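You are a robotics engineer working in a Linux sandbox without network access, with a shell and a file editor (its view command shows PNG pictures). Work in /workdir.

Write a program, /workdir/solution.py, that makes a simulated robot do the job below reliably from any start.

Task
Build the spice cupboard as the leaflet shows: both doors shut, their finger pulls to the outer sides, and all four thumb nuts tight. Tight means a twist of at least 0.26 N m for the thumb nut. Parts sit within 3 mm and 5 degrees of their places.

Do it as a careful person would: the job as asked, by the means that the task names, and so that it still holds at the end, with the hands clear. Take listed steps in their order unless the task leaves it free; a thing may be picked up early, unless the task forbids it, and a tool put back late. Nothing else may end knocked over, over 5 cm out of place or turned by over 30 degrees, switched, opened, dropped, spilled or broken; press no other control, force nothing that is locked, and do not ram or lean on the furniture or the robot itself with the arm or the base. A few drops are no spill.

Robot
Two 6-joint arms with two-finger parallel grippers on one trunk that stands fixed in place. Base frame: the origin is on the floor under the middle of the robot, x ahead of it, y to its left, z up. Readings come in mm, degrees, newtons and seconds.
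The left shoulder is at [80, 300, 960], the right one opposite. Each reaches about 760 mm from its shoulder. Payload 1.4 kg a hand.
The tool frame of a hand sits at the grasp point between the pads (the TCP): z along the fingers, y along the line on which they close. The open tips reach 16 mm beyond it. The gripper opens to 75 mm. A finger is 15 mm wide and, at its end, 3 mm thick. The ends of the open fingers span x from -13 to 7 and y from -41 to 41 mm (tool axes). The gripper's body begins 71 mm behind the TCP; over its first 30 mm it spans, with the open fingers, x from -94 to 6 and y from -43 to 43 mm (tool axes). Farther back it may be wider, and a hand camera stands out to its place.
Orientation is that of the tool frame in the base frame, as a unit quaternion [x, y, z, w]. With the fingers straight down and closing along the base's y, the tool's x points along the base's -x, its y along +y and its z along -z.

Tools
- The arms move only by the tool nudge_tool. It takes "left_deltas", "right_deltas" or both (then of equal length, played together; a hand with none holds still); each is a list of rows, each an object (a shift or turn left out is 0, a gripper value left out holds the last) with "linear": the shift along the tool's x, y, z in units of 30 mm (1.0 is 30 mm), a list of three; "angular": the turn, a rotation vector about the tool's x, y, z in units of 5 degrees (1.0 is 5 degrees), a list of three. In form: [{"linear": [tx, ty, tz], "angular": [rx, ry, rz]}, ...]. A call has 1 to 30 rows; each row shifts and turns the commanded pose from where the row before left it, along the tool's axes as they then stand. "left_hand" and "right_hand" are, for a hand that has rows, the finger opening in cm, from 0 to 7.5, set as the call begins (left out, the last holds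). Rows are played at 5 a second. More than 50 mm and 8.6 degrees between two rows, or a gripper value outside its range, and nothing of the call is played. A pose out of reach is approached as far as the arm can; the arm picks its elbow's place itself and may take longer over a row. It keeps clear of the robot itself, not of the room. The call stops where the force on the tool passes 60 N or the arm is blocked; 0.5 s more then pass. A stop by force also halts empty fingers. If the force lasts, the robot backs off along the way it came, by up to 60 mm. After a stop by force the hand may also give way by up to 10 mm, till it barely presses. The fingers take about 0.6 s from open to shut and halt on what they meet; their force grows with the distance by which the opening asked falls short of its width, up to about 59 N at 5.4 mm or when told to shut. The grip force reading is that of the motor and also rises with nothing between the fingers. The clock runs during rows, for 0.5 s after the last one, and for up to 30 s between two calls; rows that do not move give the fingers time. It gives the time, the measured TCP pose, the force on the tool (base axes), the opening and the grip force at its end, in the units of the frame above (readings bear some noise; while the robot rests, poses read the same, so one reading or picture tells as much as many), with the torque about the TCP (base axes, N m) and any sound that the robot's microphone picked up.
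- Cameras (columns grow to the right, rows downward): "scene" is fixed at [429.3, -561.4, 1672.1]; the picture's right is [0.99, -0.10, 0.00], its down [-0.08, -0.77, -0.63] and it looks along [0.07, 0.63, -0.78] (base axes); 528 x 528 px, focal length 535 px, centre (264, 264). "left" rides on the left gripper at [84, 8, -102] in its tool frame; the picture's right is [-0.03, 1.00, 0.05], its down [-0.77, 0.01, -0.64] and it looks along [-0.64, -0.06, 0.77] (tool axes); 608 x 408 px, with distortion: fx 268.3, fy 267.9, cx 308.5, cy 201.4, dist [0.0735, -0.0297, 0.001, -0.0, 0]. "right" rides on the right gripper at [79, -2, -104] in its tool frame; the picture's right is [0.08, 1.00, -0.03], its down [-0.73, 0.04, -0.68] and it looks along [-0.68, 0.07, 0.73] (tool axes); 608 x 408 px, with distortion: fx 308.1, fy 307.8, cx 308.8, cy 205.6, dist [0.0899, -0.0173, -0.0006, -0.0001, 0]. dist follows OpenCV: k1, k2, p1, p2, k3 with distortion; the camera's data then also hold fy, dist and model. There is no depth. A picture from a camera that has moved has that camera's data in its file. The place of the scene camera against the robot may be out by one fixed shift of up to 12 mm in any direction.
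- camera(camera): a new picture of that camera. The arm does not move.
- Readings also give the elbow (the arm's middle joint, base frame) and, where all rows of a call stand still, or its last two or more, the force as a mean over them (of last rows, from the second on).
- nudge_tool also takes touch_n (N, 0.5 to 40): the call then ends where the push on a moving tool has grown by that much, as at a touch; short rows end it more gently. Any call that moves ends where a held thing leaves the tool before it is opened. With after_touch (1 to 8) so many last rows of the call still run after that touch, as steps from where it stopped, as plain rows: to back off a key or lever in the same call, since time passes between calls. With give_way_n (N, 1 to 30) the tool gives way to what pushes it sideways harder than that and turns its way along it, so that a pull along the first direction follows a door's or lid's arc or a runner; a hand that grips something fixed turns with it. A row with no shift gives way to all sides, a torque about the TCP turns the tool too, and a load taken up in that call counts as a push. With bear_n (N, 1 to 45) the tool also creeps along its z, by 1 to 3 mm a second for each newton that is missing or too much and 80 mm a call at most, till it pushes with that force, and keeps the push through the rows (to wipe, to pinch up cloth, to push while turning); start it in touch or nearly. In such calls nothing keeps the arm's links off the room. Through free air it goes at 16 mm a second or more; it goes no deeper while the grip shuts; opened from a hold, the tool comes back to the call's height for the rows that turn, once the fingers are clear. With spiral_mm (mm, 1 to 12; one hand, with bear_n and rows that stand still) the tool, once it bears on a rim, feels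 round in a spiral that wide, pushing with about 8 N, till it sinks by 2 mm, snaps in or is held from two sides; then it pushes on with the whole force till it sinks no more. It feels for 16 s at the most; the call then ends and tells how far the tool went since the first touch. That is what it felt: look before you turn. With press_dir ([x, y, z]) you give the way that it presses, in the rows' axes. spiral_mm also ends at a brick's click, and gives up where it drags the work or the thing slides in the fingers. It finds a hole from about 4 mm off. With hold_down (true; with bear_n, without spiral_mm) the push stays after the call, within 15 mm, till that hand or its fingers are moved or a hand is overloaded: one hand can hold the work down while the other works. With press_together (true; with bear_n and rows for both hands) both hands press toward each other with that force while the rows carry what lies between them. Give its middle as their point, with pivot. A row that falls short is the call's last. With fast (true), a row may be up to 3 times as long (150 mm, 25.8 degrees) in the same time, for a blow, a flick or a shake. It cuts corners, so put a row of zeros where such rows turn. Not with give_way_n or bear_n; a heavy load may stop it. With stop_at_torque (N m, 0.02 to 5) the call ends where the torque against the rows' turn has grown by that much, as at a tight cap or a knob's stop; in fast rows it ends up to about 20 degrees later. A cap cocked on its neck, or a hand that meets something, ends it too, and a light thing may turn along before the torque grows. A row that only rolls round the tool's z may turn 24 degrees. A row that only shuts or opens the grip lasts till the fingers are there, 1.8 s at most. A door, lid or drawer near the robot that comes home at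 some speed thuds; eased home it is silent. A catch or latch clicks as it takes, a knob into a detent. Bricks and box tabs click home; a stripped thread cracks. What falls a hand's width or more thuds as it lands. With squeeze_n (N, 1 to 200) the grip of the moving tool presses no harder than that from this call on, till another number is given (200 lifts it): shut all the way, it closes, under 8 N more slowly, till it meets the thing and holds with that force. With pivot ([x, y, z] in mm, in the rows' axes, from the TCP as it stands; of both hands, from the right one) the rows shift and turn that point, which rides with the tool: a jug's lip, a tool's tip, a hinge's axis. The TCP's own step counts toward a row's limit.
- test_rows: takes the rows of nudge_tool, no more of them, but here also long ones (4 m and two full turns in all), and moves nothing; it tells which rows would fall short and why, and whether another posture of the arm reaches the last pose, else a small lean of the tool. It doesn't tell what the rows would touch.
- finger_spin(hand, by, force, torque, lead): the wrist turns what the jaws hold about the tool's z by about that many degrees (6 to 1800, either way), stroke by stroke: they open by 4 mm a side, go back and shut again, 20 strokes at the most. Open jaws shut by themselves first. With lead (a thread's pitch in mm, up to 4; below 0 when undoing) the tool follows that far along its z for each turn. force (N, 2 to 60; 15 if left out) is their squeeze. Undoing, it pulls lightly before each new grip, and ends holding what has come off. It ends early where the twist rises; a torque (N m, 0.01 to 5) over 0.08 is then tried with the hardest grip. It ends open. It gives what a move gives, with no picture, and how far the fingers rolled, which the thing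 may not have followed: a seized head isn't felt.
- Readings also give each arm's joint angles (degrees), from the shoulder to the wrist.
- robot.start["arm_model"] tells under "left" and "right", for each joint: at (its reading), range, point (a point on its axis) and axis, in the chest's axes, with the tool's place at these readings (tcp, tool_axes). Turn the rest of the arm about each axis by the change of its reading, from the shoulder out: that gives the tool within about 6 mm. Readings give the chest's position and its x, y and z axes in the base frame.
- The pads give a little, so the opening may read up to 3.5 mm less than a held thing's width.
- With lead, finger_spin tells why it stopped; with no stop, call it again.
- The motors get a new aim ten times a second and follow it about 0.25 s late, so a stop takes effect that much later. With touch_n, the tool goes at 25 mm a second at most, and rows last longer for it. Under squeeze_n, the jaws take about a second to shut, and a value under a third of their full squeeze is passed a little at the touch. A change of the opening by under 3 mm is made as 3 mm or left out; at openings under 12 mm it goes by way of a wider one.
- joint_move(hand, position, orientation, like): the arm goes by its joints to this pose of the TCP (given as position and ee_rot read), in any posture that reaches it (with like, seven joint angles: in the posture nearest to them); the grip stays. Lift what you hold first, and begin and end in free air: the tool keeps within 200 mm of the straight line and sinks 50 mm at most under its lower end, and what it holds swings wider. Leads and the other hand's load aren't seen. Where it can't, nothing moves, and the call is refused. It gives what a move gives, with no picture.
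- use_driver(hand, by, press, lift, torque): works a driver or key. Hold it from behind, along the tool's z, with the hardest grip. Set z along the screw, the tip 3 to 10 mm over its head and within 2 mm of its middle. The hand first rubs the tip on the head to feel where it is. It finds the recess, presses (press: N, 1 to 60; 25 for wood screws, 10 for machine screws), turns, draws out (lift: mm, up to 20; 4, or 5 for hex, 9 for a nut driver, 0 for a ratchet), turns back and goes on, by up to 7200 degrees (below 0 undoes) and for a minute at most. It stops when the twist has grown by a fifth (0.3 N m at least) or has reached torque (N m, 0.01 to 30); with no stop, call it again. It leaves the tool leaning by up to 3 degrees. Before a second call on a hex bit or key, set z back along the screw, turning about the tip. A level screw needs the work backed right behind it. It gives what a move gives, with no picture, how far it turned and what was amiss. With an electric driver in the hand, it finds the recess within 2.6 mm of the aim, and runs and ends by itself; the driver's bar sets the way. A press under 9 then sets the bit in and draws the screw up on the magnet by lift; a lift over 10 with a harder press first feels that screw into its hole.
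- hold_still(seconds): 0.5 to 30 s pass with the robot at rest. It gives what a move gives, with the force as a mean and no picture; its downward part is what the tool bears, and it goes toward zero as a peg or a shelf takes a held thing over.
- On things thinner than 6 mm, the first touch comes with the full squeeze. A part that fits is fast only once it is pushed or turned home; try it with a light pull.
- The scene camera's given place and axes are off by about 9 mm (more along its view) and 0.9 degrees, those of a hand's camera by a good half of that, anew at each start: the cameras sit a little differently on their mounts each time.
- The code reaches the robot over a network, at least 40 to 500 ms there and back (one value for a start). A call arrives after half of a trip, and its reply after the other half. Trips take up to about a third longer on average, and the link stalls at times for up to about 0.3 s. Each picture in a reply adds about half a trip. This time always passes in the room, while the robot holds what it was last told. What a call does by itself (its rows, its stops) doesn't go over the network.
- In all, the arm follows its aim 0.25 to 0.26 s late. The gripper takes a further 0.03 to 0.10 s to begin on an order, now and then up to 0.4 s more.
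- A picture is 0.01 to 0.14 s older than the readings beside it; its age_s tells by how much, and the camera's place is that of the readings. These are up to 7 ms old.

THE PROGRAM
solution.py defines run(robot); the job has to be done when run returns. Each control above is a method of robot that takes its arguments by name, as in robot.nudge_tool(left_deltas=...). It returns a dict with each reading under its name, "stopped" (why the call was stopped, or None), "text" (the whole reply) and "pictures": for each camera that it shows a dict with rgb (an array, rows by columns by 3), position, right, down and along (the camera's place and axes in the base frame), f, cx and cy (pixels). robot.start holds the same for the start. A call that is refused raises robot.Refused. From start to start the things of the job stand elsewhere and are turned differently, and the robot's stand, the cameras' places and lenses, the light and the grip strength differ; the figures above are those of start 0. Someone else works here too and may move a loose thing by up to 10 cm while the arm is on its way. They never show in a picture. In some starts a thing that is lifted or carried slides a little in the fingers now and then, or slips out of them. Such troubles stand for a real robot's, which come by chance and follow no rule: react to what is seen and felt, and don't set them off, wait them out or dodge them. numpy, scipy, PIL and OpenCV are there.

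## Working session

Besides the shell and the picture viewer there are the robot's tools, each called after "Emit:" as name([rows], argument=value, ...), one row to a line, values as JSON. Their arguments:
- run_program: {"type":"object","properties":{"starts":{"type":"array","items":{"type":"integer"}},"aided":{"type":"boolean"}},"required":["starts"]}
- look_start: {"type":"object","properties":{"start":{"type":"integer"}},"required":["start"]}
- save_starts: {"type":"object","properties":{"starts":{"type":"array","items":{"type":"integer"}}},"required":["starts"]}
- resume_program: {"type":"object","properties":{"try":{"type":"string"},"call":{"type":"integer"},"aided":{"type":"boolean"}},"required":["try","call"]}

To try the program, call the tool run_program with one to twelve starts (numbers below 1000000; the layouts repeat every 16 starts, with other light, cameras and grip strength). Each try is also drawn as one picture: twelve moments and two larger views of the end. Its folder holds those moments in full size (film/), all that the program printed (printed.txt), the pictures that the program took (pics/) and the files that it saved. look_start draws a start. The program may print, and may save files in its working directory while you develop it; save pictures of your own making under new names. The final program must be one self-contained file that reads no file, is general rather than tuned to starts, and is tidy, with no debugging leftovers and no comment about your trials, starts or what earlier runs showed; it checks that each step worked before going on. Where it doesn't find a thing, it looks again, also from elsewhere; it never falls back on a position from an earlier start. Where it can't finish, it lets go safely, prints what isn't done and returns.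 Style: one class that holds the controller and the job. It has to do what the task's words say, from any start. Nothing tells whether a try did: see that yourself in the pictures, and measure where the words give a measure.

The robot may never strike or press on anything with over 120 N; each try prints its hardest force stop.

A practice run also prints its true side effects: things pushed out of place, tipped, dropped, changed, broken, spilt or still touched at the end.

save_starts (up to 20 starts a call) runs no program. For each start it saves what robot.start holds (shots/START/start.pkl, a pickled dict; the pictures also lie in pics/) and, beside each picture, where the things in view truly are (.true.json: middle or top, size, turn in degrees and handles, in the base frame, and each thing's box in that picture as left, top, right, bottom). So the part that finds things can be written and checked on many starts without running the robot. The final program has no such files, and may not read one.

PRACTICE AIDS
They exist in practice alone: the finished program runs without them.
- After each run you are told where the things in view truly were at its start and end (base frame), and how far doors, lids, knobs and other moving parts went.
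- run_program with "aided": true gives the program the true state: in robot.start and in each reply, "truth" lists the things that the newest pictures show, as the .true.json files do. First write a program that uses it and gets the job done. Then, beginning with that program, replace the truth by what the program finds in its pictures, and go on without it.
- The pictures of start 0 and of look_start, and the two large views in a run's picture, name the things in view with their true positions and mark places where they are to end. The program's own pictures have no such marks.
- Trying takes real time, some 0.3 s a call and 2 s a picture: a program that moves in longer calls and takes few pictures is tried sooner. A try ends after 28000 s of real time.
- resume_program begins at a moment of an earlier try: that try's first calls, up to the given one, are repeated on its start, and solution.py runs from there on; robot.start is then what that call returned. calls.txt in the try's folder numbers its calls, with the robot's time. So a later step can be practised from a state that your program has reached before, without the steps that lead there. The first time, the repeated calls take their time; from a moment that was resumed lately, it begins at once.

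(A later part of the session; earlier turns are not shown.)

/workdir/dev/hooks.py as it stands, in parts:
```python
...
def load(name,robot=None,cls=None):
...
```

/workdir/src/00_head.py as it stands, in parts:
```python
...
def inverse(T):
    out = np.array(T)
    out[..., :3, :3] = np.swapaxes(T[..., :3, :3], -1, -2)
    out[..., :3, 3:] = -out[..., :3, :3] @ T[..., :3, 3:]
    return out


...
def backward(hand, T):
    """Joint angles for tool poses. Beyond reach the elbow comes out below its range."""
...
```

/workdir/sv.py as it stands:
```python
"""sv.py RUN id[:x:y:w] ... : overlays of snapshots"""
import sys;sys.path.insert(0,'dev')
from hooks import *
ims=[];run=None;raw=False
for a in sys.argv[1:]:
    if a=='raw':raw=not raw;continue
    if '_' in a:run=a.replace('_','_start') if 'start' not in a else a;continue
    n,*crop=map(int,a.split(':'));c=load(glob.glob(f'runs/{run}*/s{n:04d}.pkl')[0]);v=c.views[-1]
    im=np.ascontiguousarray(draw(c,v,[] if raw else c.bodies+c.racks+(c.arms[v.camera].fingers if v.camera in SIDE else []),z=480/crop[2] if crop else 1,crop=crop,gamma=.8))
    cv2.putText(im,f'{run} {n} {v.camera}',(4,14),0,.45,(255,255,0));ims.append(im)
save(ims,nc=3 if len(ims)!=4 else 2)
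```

```bash
cd /workdir; for r in 62 61 51 56 54 60; do echo "== $r"; sed -n '/MEM/,$p' runs/016_start$r/log.txt | grep -vE 'settle|^    |File' | tr -s ' ' | cut -c1-330 | { [ $r = 62 ] && grep -v look || cat; }; done
```

```text
== 62
[39 50s cpu43] MEM 482.876
[39 50s cpu43] left 25 0.5610138301321502
[48 101s cpu44] gripped 23.9 24.502230984419665 [-0.11 0. -0.98 -0. 0. 0. ]
[55 121s cpu45] watch [0.69 0.92 0.35] [0.45 0.72 0.16] moved [ 0.44 0.25 -0.33]
[57 127s cpu47] watch [0.45 0.72 0.16] [0.31 0.46 0.12] moved [ 0.11 0.1 -0.28]
[57 127s cpu47] CHECKPOINT over
[62 141s cpu47] NUT above [-0.33 0.31 2.68] [-0.1, 1.2, -0.7] [-0.02, 0.01, -0.01] 23.9 []
[64 145s cpu47] NUT down [-0.79 -0.07 -6.28] [1.1, 0.2, 0.4] [0.0, 0.02, 0.01] 23.9 []
[70 168s cpu48] NUT turned [ -0.18 1.29 -11.59] [-2.2, 0.5, -1.3] [-0.19, 0.17, 0.07] 23.9 []
[72 169s cpu48] NUT pulled [ -0.33 1.5 -10.08] [-3.2, -0.8, -6.6] [0.17, 0.02, 0.0] 23.9 []
[74 170s cpu49] NUT back [ -0.07 0.31 -11.27] [-1.3, 1.1, -0.3] [-0.1, -0.08, 0.04] 23.9 []
[79 182s cpu49] NUT regrip [ 0.32 -0.71 -11.78] [-0.5, 1.0, 0.5] [-0.04, -0.06, 0.04] 23.7 []
[82 192s cpu49] NUT turned [ -0.42 0.25 -12.06] [5.3, 1.6, 5.5] [-0.1, 0.43, 0.12] 23.4 []
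[87 204s cpu49] NUT regrip [ 0.4 -0.73 -12.48] [-0.4, 0.4, 0.9] [0.0, 0.2, 0.03] 24.2 []
[90 213s cpu49] NUT turned [ -1.21 1.3 -12.56] [-3.5, 0.3, 1.1] [-0.38, 0.22, 0.1] 24.2 []
[95 225s cpu50] NUT regrip [ -0.11 -1.17 -12.28] [-0.5, 1.1, 0.4] [-0.07, 0.09, 0.03] 23.4 []
[98 234s cpu50] NUT turned [ -0.71 1.2 -12.73] [-1.1, -1.4, 0.5] [-0.03, 0.29, 0.08] 23.1 []
[103 246s cpu50] NUT regrip [ 0.06 -0.84 -13.09] [-0.5, 0.1, 0.4] [-0.01, 0.19, 0.02] 24.2 []
[106 256s cpu50] NUT turned [ -0.64 1.6 -13.18] [-1.3, -1.3, 1.0] [-0.2, 0.24, 0.13] 23.9 []
[111 268s cpu50] NUT regrip [ 0.11 -0.82 -13. ] [-1.4, -0.8, -0.2] [0.05, 0.01, 0.01] 23.7 []
 ! 112 None ['fingers rolled: 172.0', 'strokes: 4']
[113 331s cpu51] NUT spin [ 2.8 -10.77 -15.31] [0.4, 0.9, 0.2] [-0.05, -0.09, 0.03] 74.6 []
 ! 114 the arm has no room for the strokes ['fingers rolled: 3.0', 'strokes: 3', 'stopped: the arm has no room for the strokes']
[115 391s cpu51] NUT spin [ 1.85 -15.87 -17.6 ] [0.4, -0.2, 0.1] [-0.21, -0.21, -0.02] 24.7 []
[115 391s cpu51] END
== 61
[39 51s cpu40] MEM 448.836
[41 85s cpu40] look left 1.00/209 0.94/264
[41 85s cpu40] LEAFLET
[43 87s cpu41] look left 0.96/209 1.00/90
[43 87s cpu41] LEAFLET
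[46 96s cpu41] look right 1.00/176 0.77/1387
[46 96s cpu41] LEAFLET
[48 99s cpu41] look right 1.00/177 0.88/465
[48 99s cpu41] LEAFLET
[49 104s cpu41] PICK top 0.37541810619828775 112 0.0
[51 107s cpu41] look right top 0.80/182 0.83/2513 0.17/855X
Traceback (most recent call last):
RuntimeError: the top is not where it was
[51 107s cpu42] CHECKPOINT crash
[51 107s cpu42] END
== 51
[39 71s cpu38] MEM 441.08
[41 106s cpu38] look left 1.00/172 0.88/1160
[41 106s cpu38] LEAFLET
[43 111s cpu38] look left 0.97/173 0.79/840
[43 111s cpu38] LEAFLET
[46 122s cpu39] look right 0.97/158 0.92/810
[46 122s cpu39] LEAFLET
[48 125s cpu39] look right 1.00/158 0.00/0X
[48 125s cpu39] LEAFLET
[50 130s cpu39] look scene 0.85/3492
[52 135s cpu39] look left 0.92/173 0.65/1273
[54 138s cpu39] look left 0.95/173 0.60/909
[54 138s cpu39] locate track 0.79/0.87 [791. 371. 0.]
[54 138s cpu39] DRAG 70 -5.514398580188721
[56 141s cpu39] look left track 0.00/0X 0.85/1636
[59 150s cpu39] look left track 0.00/0X 0.68/1330
[59 150s cpu39] [([782.0, 368.0, 728.0], 81.0, 0)]
[60 154s cpu39] [ 3.01 -1.77 6.95] [-6.4, -0.9, 10.9]
[61 154s cpu40] look left 0.81/1240
[62 159s cpu40] [-27.1 -0.92 4.35] [4.6, 0.7, 0.0]
[64 162s cpu40] look left track 0.00/0X 0.77/1312
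[64 162s cpu40] [([784.0, 368.0, 728.0], 81.0, 0)]
[64 162s cpu40] DRAG 30 -15.390880860287375
[66 165s cpu40] look left track 0.59/1328 0.85/1358
[69 179s cpu40] look left track 0.23/1447X 0.76/1759
[69 179s cpu40] [([784.0, 368.0, 728.0], 81.0, 0)]
[71 190s cpu40] [-113.91 -25.75 -11.26] [-9.0, 1.0, 22.6]
[72 190s cpu40] look left 0.21/3099X
[73 195s cpu40] [-97.65 -12.65 -6.59] [17.5, 2.3, 16.1]
[75 198s cpu40] look left track 0.17/1471X 0.78/1663
[75 198s cpu40] [([784.0, 368.0, 728.0], 81.0, 0)]
[75 198s cpu40] END
== 56
[39 57s cpu40] MEM 440.396
[41 92s cpu40] look left 0.88/212 0.00/0X
[41 92s cpu40] LEAFLET
[43 94s cpu40] look left 0.93/212 0.00/0X
[43 94s cpu41] LEAFLET
[46 104s cpu41] look right 1.00/175 1.00/284
[46 104s cpu41] LEAFLET
[48 107s cpu41] look right 1.00/175 0.92/547
[48 107s cpu41] LEAFLET
[50 111s cpu41] look scene 0.87/4043
[52 116s cpu41] look left 0.89/212 0.72/3394
[54 118s cpu41] look left 0.74/212 0.77/3269
[54 118s cpu41] locate track 0.81/0.64 [635. 301. 1.]
[54 118s cpu41] PICK track 1.9932516776176814 148 12.0
[56 124s cpu42] look left track 0.95/226 0.12/1677X 0.51/2082
[58 128s cpu42] look left track 0.99/226 0.10/1332X 0.47/2189
[64 146s cpu42] look left track 0.91/226 0.02/961X 0.43/2574X
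[70 164s cpu42] gripped 14.7 15.667585518938457 [-0.09 0. 3.45 -0. -0. 0. ]
[72 166s cpu42] look left track 0.14/1176X 0.63/2114
[74 171s cpu42] look left track 0.82/3303 0.62/2409
[76 176s cpu42] look right track 0.92/175 0.93/1295 0.39/900X
[76 176s cpu42] SHOW [ 2.2 2.37 -3.36 6.24 -7.6 0.4 ] [0.6, -0.4, 0.4] 14.7
[78 178s cpu43] look right track 0.95/175 0.00/0X 0.55/819
[78 178s cpu43] SHOW [ 2.18 4.15 -5.42 0.67 -7.45 0.42] [1.5, 0.2, 0.5] 14.7
[78 178s cpu43] END
== 54
[39 51s cpu40] MEM 440.536
[41 85s cpu40] look left 0.96/200 0.00/0X
[41 85s cpu40] LEAFLET
[43 88s cpu40] look left 0.96/200 0.77/849
[43 88s cpu40] LEAFLET
[46 97s cpu40] look right 0.95/180 0.75/952
[46 97s cpu40] LEAFLET
[48 101s cpu41] look right 0.91/180 0.78/1425
[48 101s cpu41] LEAFLET
[49 106s cpu41] PICK rail 3.521947691172863 37 -24.0
[51 110s cpu41] look left rail 1.00/208 1.00/329 0.59/1020
[57 127s cpu41] look left rail 1.00/208 1.00/120 0.71/1162
[63 145s cpu41] look left rail 1.00/209 0.00/0X 0.62/1330
[67 156s cpu41] gripped 2.4 2.0858710215965597 [ 0.06 -0. -0.15 -0. -0. 0. ]
[69 158s cpu41] look left rail 0.00/0X 0.78/732
[71 162s cpu42] look left rail 0.90/3544 0.98/811
[73 166s cpu42] look right rail 0.94/180 0.91/1432 0.73/427
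[73 166s cpu42] SHOW [ 0.6 2.21 -2.35 0.11 4.26 0.28] [1.5, -1.2, -1.1] 2.4
[75 169s cpu42] look right rail 0.91/180 0.99/279 0.43/952X
[75 169s cpu42] SHOW [ 0.6 2.18 -2.34 0.11 4.26 0.28] [1.1, -0.2, 0.3] 2.4
[75 169s cpu42] END
== 60
[39 48s cpu39] MEM 458.96
[41 81s cpu39] look left 0.97/218 0.00/0X
[41 81s cpu39] LEAFLET
[43 84s cpu39] look left 1.00/218 0.00/0X
[43 84s cpu39] LEAFLET
[44 88s cpu40] PICK top 0.26436035156250004 34 0.0
[46 92s cpu40] look right top 0.81/238 0.00/0X 0.92/988
[48 96s cpu40] look right top 0.91/238 0.00/0X 0.97/959
[54 113s cpu40] look right top 1.00/238 0.00/0X 0.69/1364
[58 124s cpu40] gripped 4.3 4.855929894211182 [ 0.12 0. -0.12 -0. 0. 0. ]
[60 125s cpu40] look right top 0.00/0X 0.87/841
[62 129s cpu40] look right top 0.81/3184 0.87/775
[64 133s cpu40] look left top 0.91/218 0.89/1245 0.54/861
[64 133s cpu40] SHOW [ 0.22 -0.7 -0.99 0.06 -0.25 0.12] [2.3, 0.4, -1.9] 4.3
[66 138s cpu41] look left top 0.64/218 0.00/0X 0.99/1316
[66 138s cpu41] SHOW [ 0.17 -0.61 -0.95 0.03 -0.12 0.09] [1.3, 0.2, -1.3] 4.3
[68 141s cpu41] look left top 1.00/217 0.81/209 0.74/949
[68 141s cpu41] SHOW [ 0.04 -0.3 -0.78 0.1 -0.11 -0.01] [1.0, 0.4, -1.1] 4.3
[70 143s cpu41] look left top 0.54/217 0.00/0X 0.91/1026
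[70 143s cpu41] SHOW [ 0.01 -0.22 -0.74 0.1 -0.07 -0.02] [1.9, 0.8, -1.3] 4.3
[70 143s cpu41] END
```

```bash
cd /workdir && python sv.py raw 016_61 41 43 46 48 016_51 41 43 46 48 016_54 41 43 46 48 && cp v/a.png v/b.png && python sv.py raw 016_60 64 66 68 70 raw 64 68 016_56 56 64 72 74 76 78 && cp v/a.png v/c.png && python sv.py raw 016_62 62 64 70 111 113 115 raw 016_51 59 61 64 016_54 63 69 75
```

```text
(no output)
```

View /workdir/v/b.png

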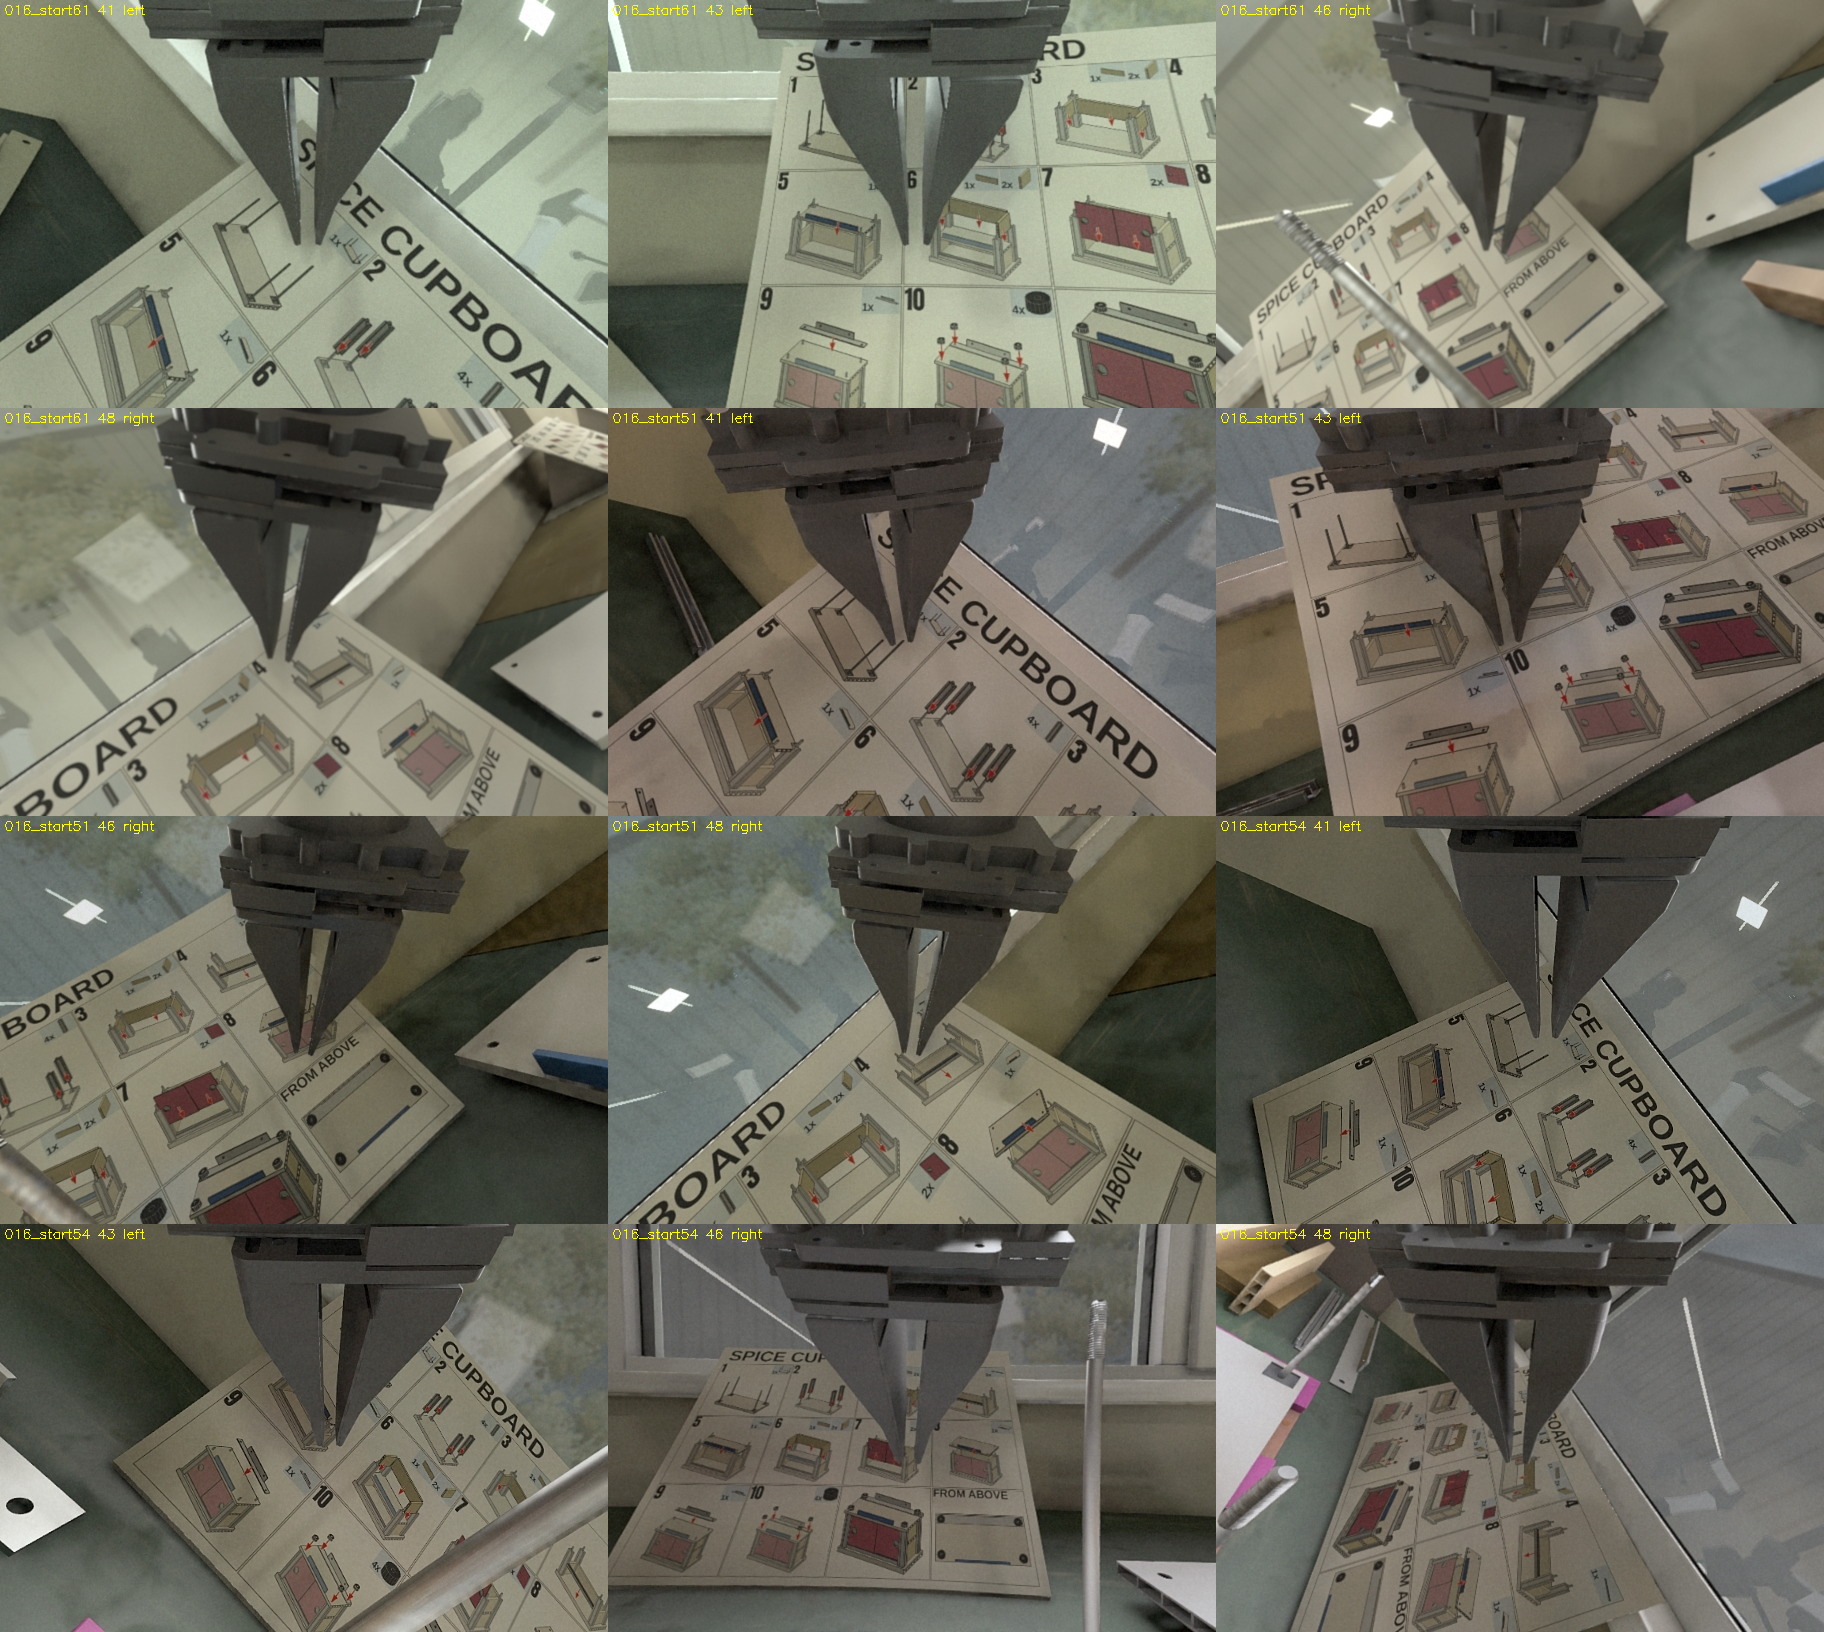

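View /workdir/v/c.png

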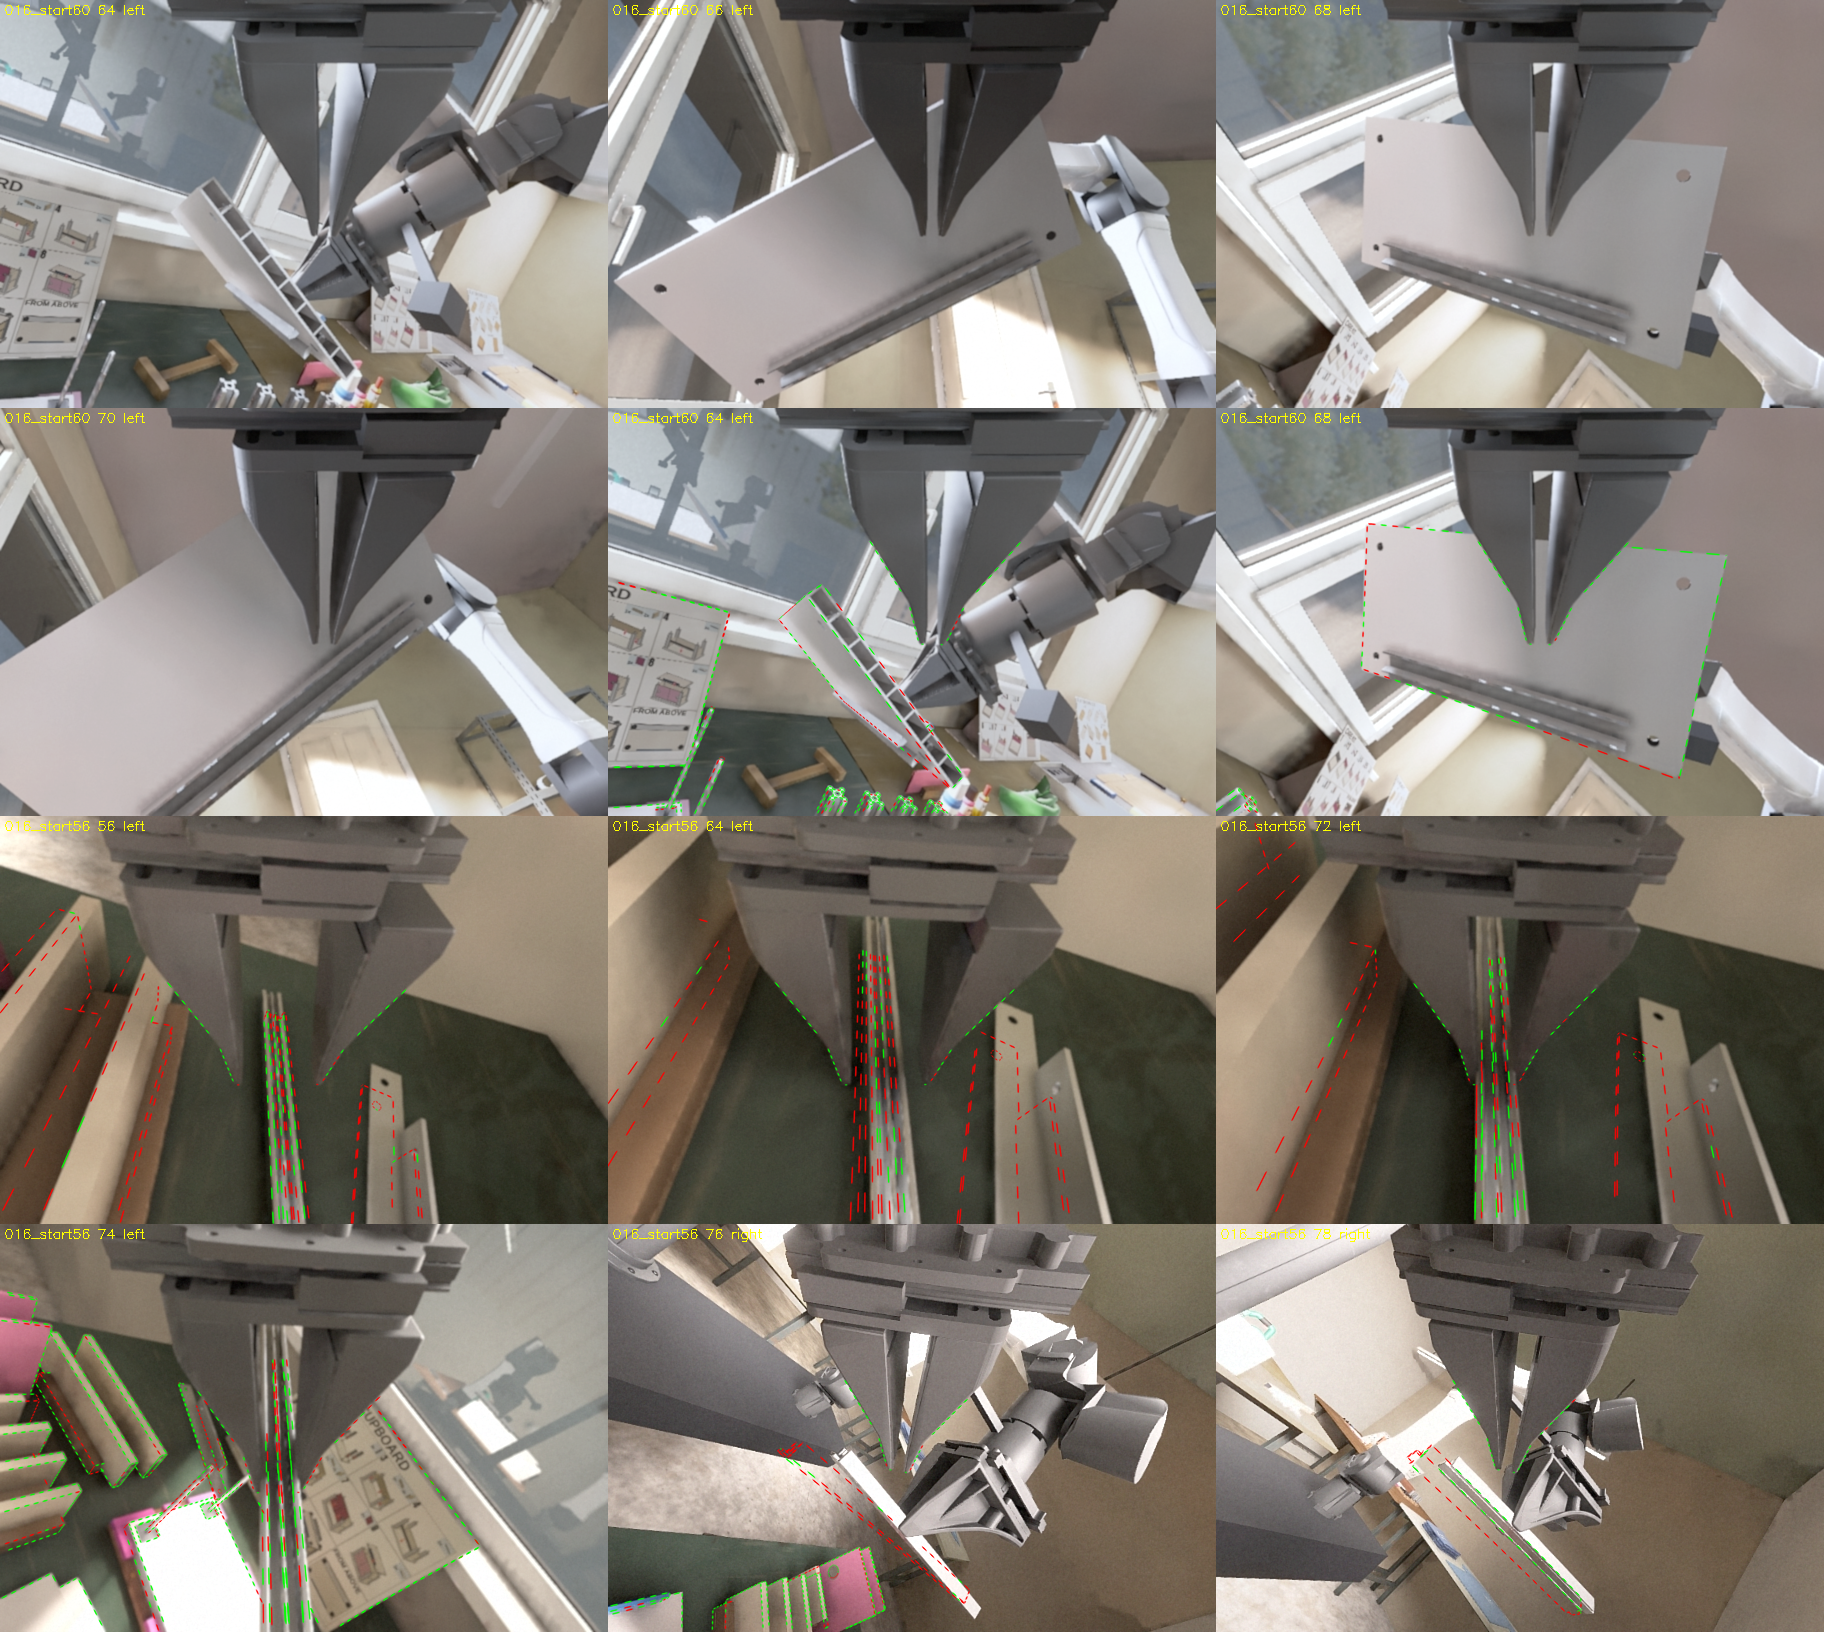

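View /workdir/v/a.png

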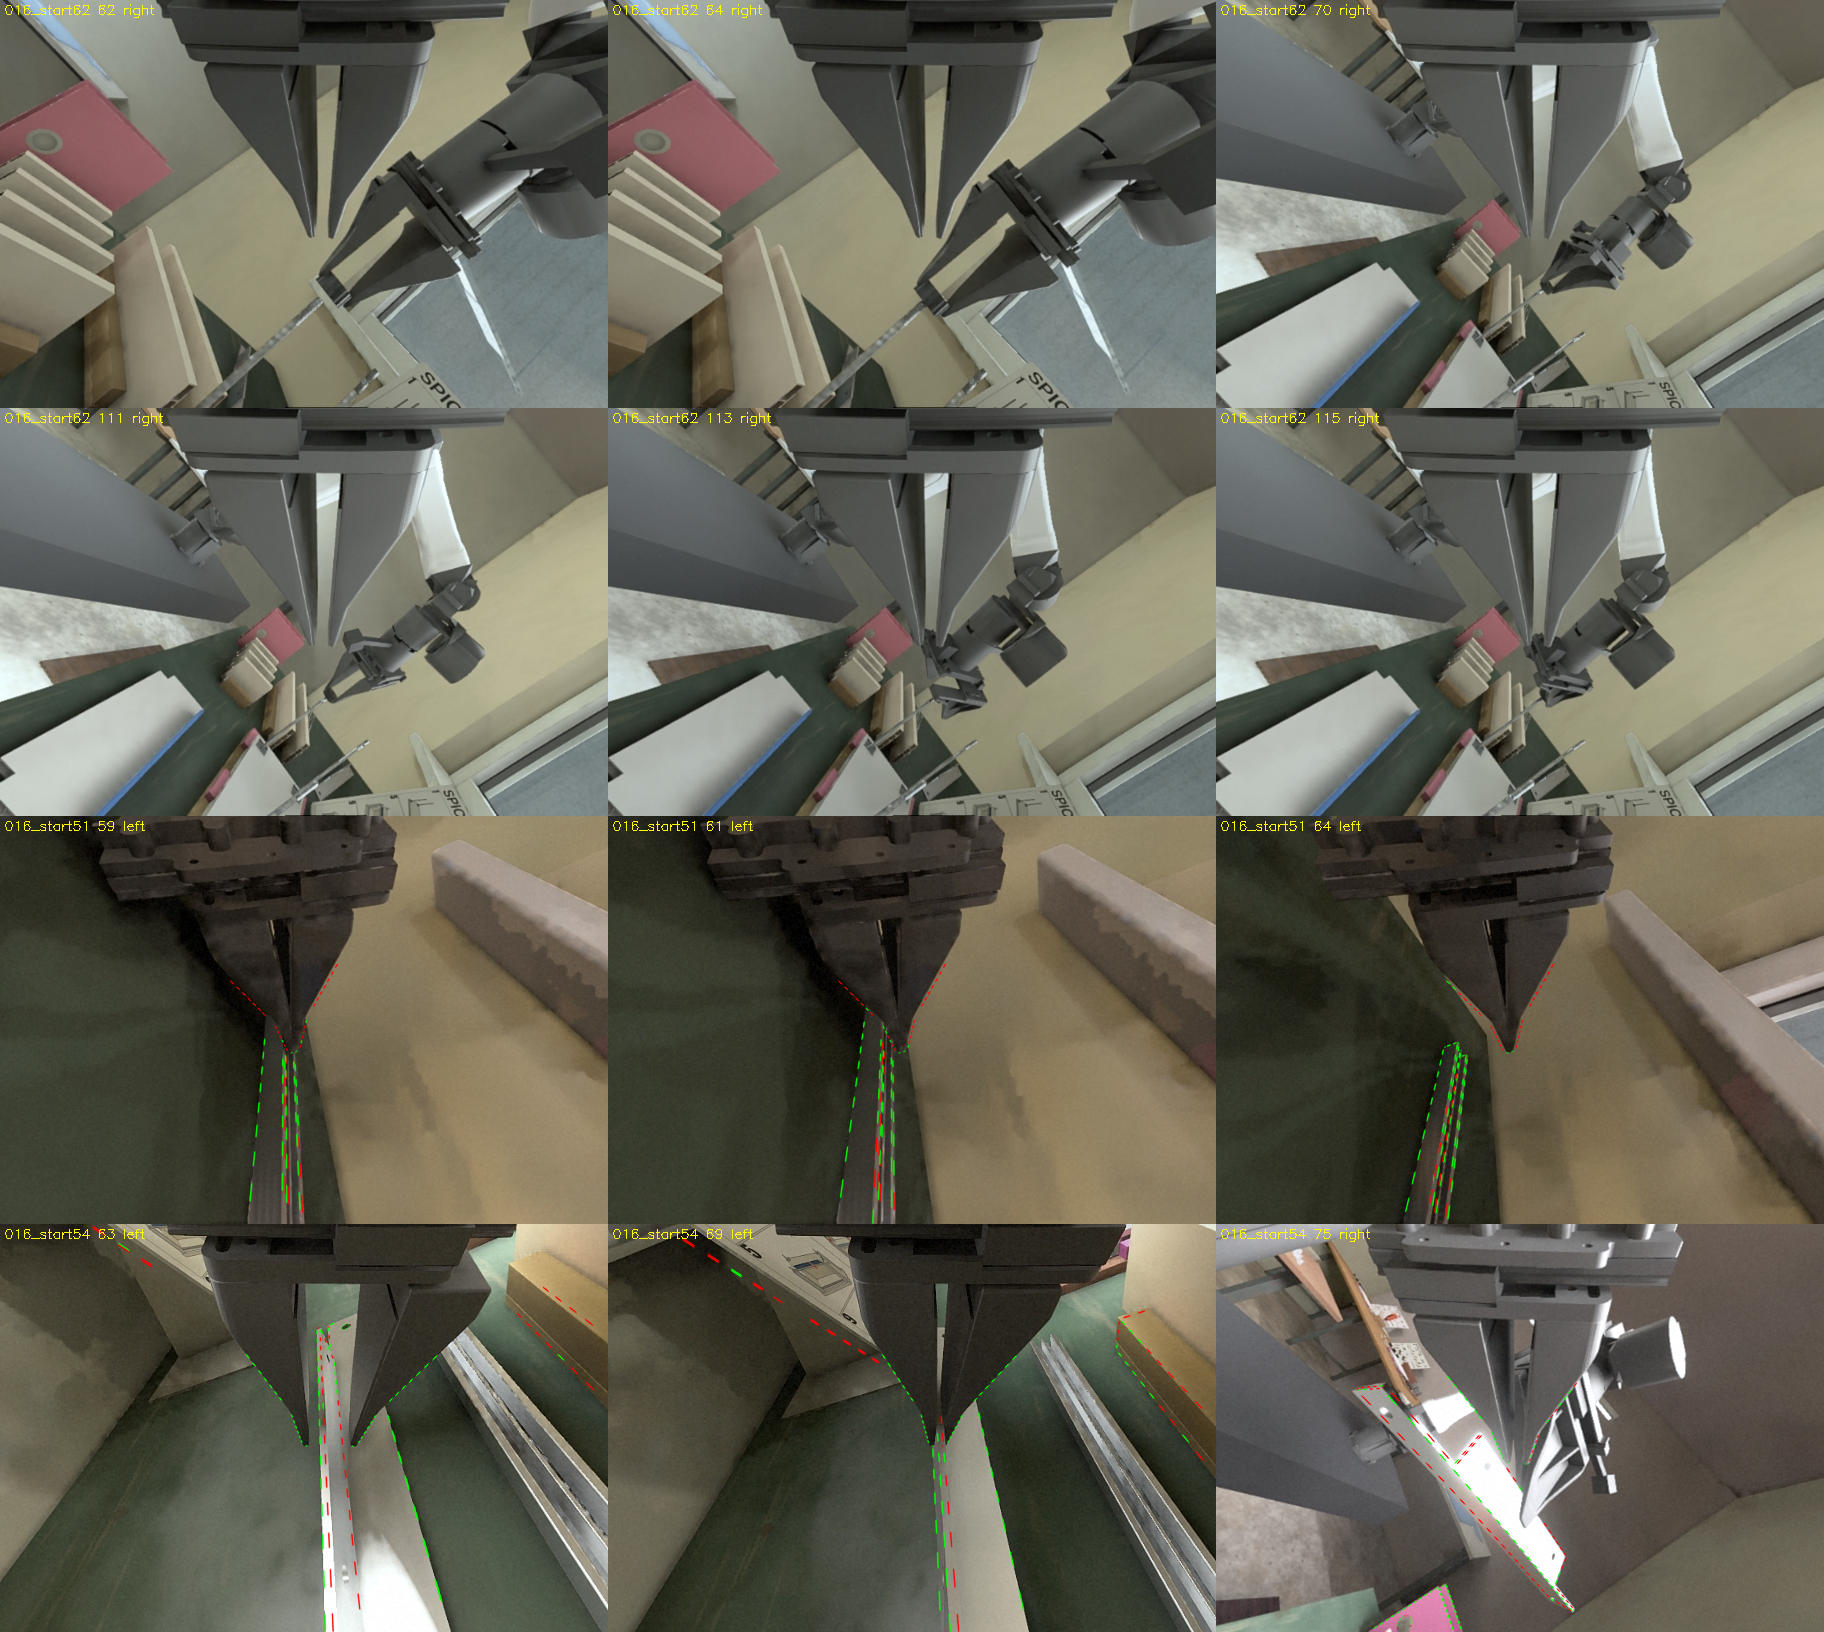

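```bash
cd /workdir && python sv.py raw 016_61 43:520:240:130 43:520:360:96 016_51 43:520:240:170 43:520:240:70 43:445:130:110 46:200:285:110 016_60 68:170:250:90 68:400:320:110 66:170:370:70
```

```text
(no output)
```

View /workdir/v/a.png

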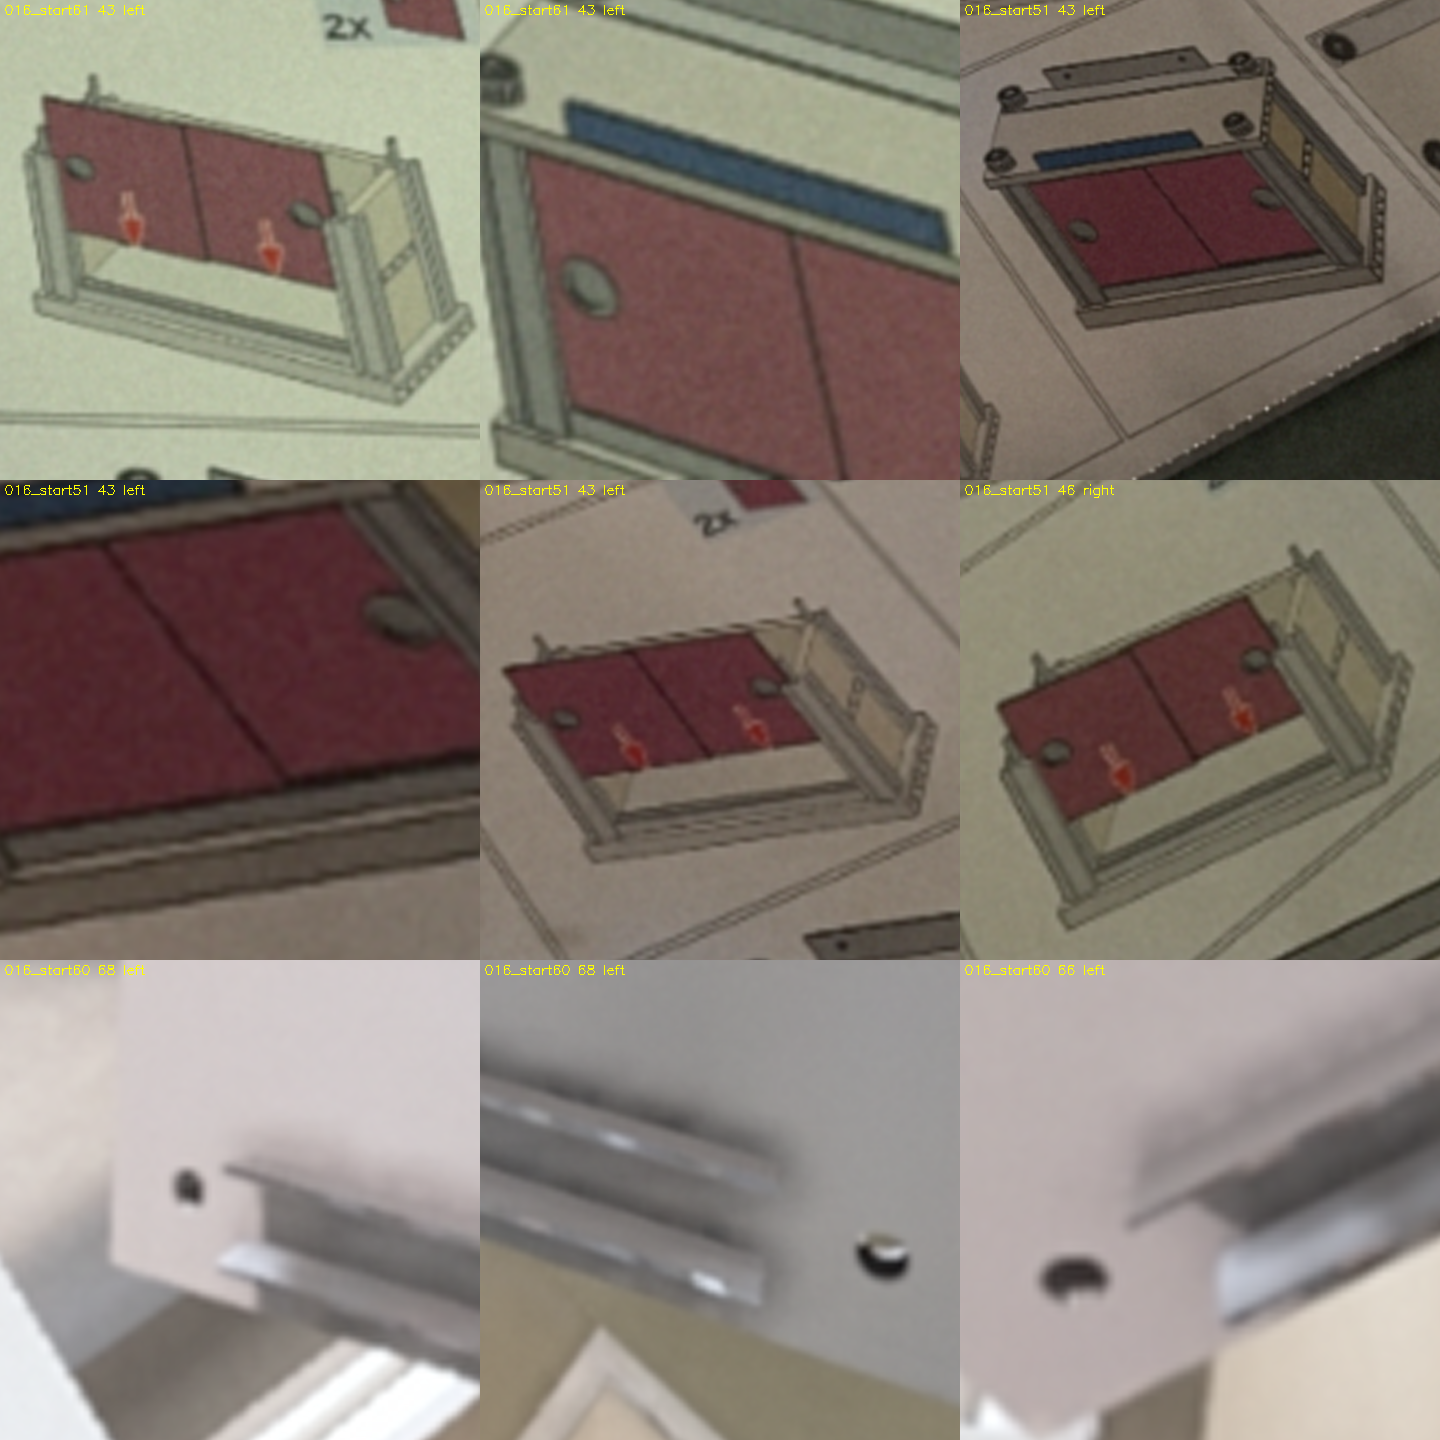

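```bash
cd /workdir && cat start0/pics/000_left.json; python - <<'EOF'
import sys;sys.path.insert(0,'dev')
from hooks import *
st=pickle.load(open('shots/0/start.pkl','rb'));print({k:v for k,v in st['pictures']['left'].items() if k!='rgb'})
for f in sorted(glob.glob('runs/016_start56/s*.pkl'))[2:]:
    c=load(f);v=c.views[-1]
    if v.camera=='left':
        a=c.arms['left'];print(f[-8:-4],(backward('left',v.given@inverse(a.camera))-a.q)/DEG,(a.q/DEG).round(),'off',c.x[a.offset]/DEG,c.x[a.stand][:3],c.x[a.mount][:3],'%.3f'%c.scale)
EOF
grep look runs/016_start56/log.txt | head -22 | awk '{print $5,$6,$7}' | tr '\n' ';'; python sv.py 016_56 52 54 56
```

```text
{"position": [254.7, 312.5, 1090.0], "right": [0.0368, 0.9977, -0.0574], "down": [0.7707, 0.0082, 0.6372], "along": [0.6362, -0.0677, -0.7686], "f": 268.3, "cx": 308.5, "cy": 201.4, "fy": 267.9, "dist": [0.0735, -0.0297, 0.001, -0.0, 0], "model": "radial", "age_s": 0.096}{'position': array([ 254.7,  312.5, 1090. ]), 'right': array([ 0.04,  1.  , -0.06]), 'down': array([0.77, 0.01, 0.64]), 'along': array([ 0.64, -0.07, -0.77]), 'f': 268.3, 'cx': 308.5, 'cy': 201.4, 'fy': 267.9, 'dist': array([ 0.07, -0.03,  0.  , -0.  ,  0.  ]), 'model': 'radial', 'age_s': 0.096}
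0006 [-0.19 -0.12  0.14 -0.1  -0.07 -0.02] [-20.   6.  88.  75.   1.   8.] off [0. 0. 0. 0. 0. 0.] [0. 0. 0.] [ 0.2   1.05 -1.21] 1.000
0008 [ 0.09  0.04 -0.01 -0.03 -0.06 -0.07] [-24.  16.  81.  59.  -6. -60.] off [ 0.1   0.21  0.14  3.48  0.06 -1.9 ] [ 3.85 -0.72  0.88] [ 0.47  0.78 -1.06] 0.939
0010 [ 0.09 -0.03 -0.02  0.03 -0.03 -0.14] [-37.  30.  65.  63.   8. -91.] off [ 0.07  0.12  0.08  4.44 -0.12 -2.09] [ 4.22 -1.04  1.31] [ 0.42  0.87 -1.16] 0.948
0012 [-0.08 -0.12  0.13  0.03 -0.11 -0.01] [-40.  26.  69.  69.  17. -38.] off [ 0.07 -0.    0.08  4.38 -0.24 -1.98] [ 4.72 -0.68  1.07] [ 0.41  0.86 -1.14] 0.946
0014 [-0.03  0.11 -0.08  0.03  0.09 -0.1 ] [-45.  21.  73.  77.   4.  93.] off [-0.05 -0.16  0.12  5.3  -0.4  -1.39] [ 3.86 -1.42  0.83] [ 0.49  0.73 -1.1 ] 0.948
0016 [ 0.1  -0.07  0.07  0.01 -0.11 -0.08] [ -7.  24.  74.  79.  15. -61.] off [-0.05 -0.16  0.12  5.29 -0.4  -1.41] [ 3.82 -1.41  0.82] [ 0.51  0.7  -1.06] 0.948
0018 [ 0.14 -0.04 -0.04  0.03  0.01 -0.1 ] [ 13.  27.  69.  65.   9. -86.] off [-0.05 -0.16  0.12  5.28 -0.4  -1.41] [ 3.81 -1.41  0.82] [ 0.53  0.69 -1.05] 0.948
0020 [ 0.04  0.17 -0.44  0.14 -0.07 -0.01] [  14.   41.   52.   56.   -5. -109.] off [-0.05 -0.16  0.12  5.28 -0.39 -1.42] [ 3.8  -1.4   0.82] [ 0.54  0.66 -1.02] 0.948
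0022 [-0.03  0.13 -0.22  0.15 -0.12 -0.13] [  -1.   45.   45.   65.   -4. -105.] off [-0.04 -0.17  0.12  5.32 -0.41 -1.4 ] [ 3.82 -1.41  0.82] [ 0.51  0.68 -1.04] 0.948
0041 [ 0.02 -0.1   0.32 -0.26  0.11 -0.05] [-10.  60.  38.  21. -15.  33.] off [ 0.4   0.26 -0.16  5.52 -0.1  -0.9 ] [10.84 -0.1  -3.33] [ 0.61  0.64 -0.77] 0.944
0043 [-0.09 -0.18  0.3  -0.31  0.12 -0.03] [ -9.  75.  30.  23. -20.  31.] off [ 0.4   0.26 -0.16  5.52 -0.1  -0.9 ] [10.83 -0.09 -3.34] [ 0.61  0.63 -0.78] 0.944
0052 [ 0.04  0.05 -0.06  0.03 -0.07 -0.05] [   3.   37.   98.   12.  -11. -109.] off [ 0.45  0.33 -0.24  5.56 -0.14 -0.91] [10.68 -0.1  -3.45] [ 0.58  0.6  -0.76] 0.944
0054 [ 0.05 -0.02  0.01  0.03 -0.14 -0.12] [ -4.  34. 100.  11.   3. -70.] off [ 0.41  0.29 -0.16  5.46 -0.07 -0.89] [10.6  -0.14 -3.35] [ 0.56  0.58 -0.88] 0.944
0056 [-0.16  0.04  0.05 -0.22 -0.09 -0.04] [ 5. 63. 48. 51. -1. 84.] off [ 0.44  0.29 -0.15  5.47 -0.08 -0.91] [10.37 -0.28 -3.3 ] [ 0.52  0.55 -0.76] 0.944
0058 [-0.05 -0.11  0.18 -0.05  0.08 -0.02] [ 4. 69. 41. 52. -1. 86.] off [ 0.44  0.29 -0.17  5.46 -0.08 -0.92] [10.24 -0.21 -3.2 ] [ 0.51  0.53 -0.66] 0.944
0064 [-0.06  0.01 -0.05  0.04  0.06 -0.05] [ 4. 77. 33. 51. -1. 86.] off [ 0.44  0.29 -0.17  5.46 -0.08 -0.93] [10.23 -0.22 -3.18] [ 0.5   0.51 -0.61] 0.944
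0072 [-0.03  0.17 -0.34  0.23  0.08 -0.05] [ 4. 78. 30. 57. -0. 86.] off [ 0.44  0.29 -0.17  5.46 -0.08 -0.94] [10.2  -0.21 -3.17] [ 0.49  0.5  -0.58] 0.944
0074 [-0.07  0.03 -0.03  0.07  0.09  0.06] [-29.  -1.  96.  45.  -7.  76.] off [ 0.45  0.31 -0.15  5.42 -0.1  -0.92] [10.04 -0.18 -3.04] [ 0.5   0.52 -0.57] 0.944
left 0.92/256 ;right 1.00/212 ;left 0.69/210 ;left 1.00/211 0.72/1282;left 0.94/211 0.89/961;left 0.96/211 0.82/1393;left 0.79/211 0.79/1494;left 0.80/211 0.00/0X;left 0.75/211 0.00/0X;left 0.84/211 0.00/0X;left 0.72/211 0.65/37;right 0.91/175 0.90/1401;right 1.00/175 0.93/1671;right 0.95/175 0.86/1342;right 0.93/175 0.83/1252;right 1.00/175 0.60/292;right 0.97/175 0.68/22X;right 0.92/175 0.81/639;scene 0.63/684 ;left 0.88/212 0.00/0X;left 0.93/212 0.00/0X;right 1.00/175 1.00/284;
```

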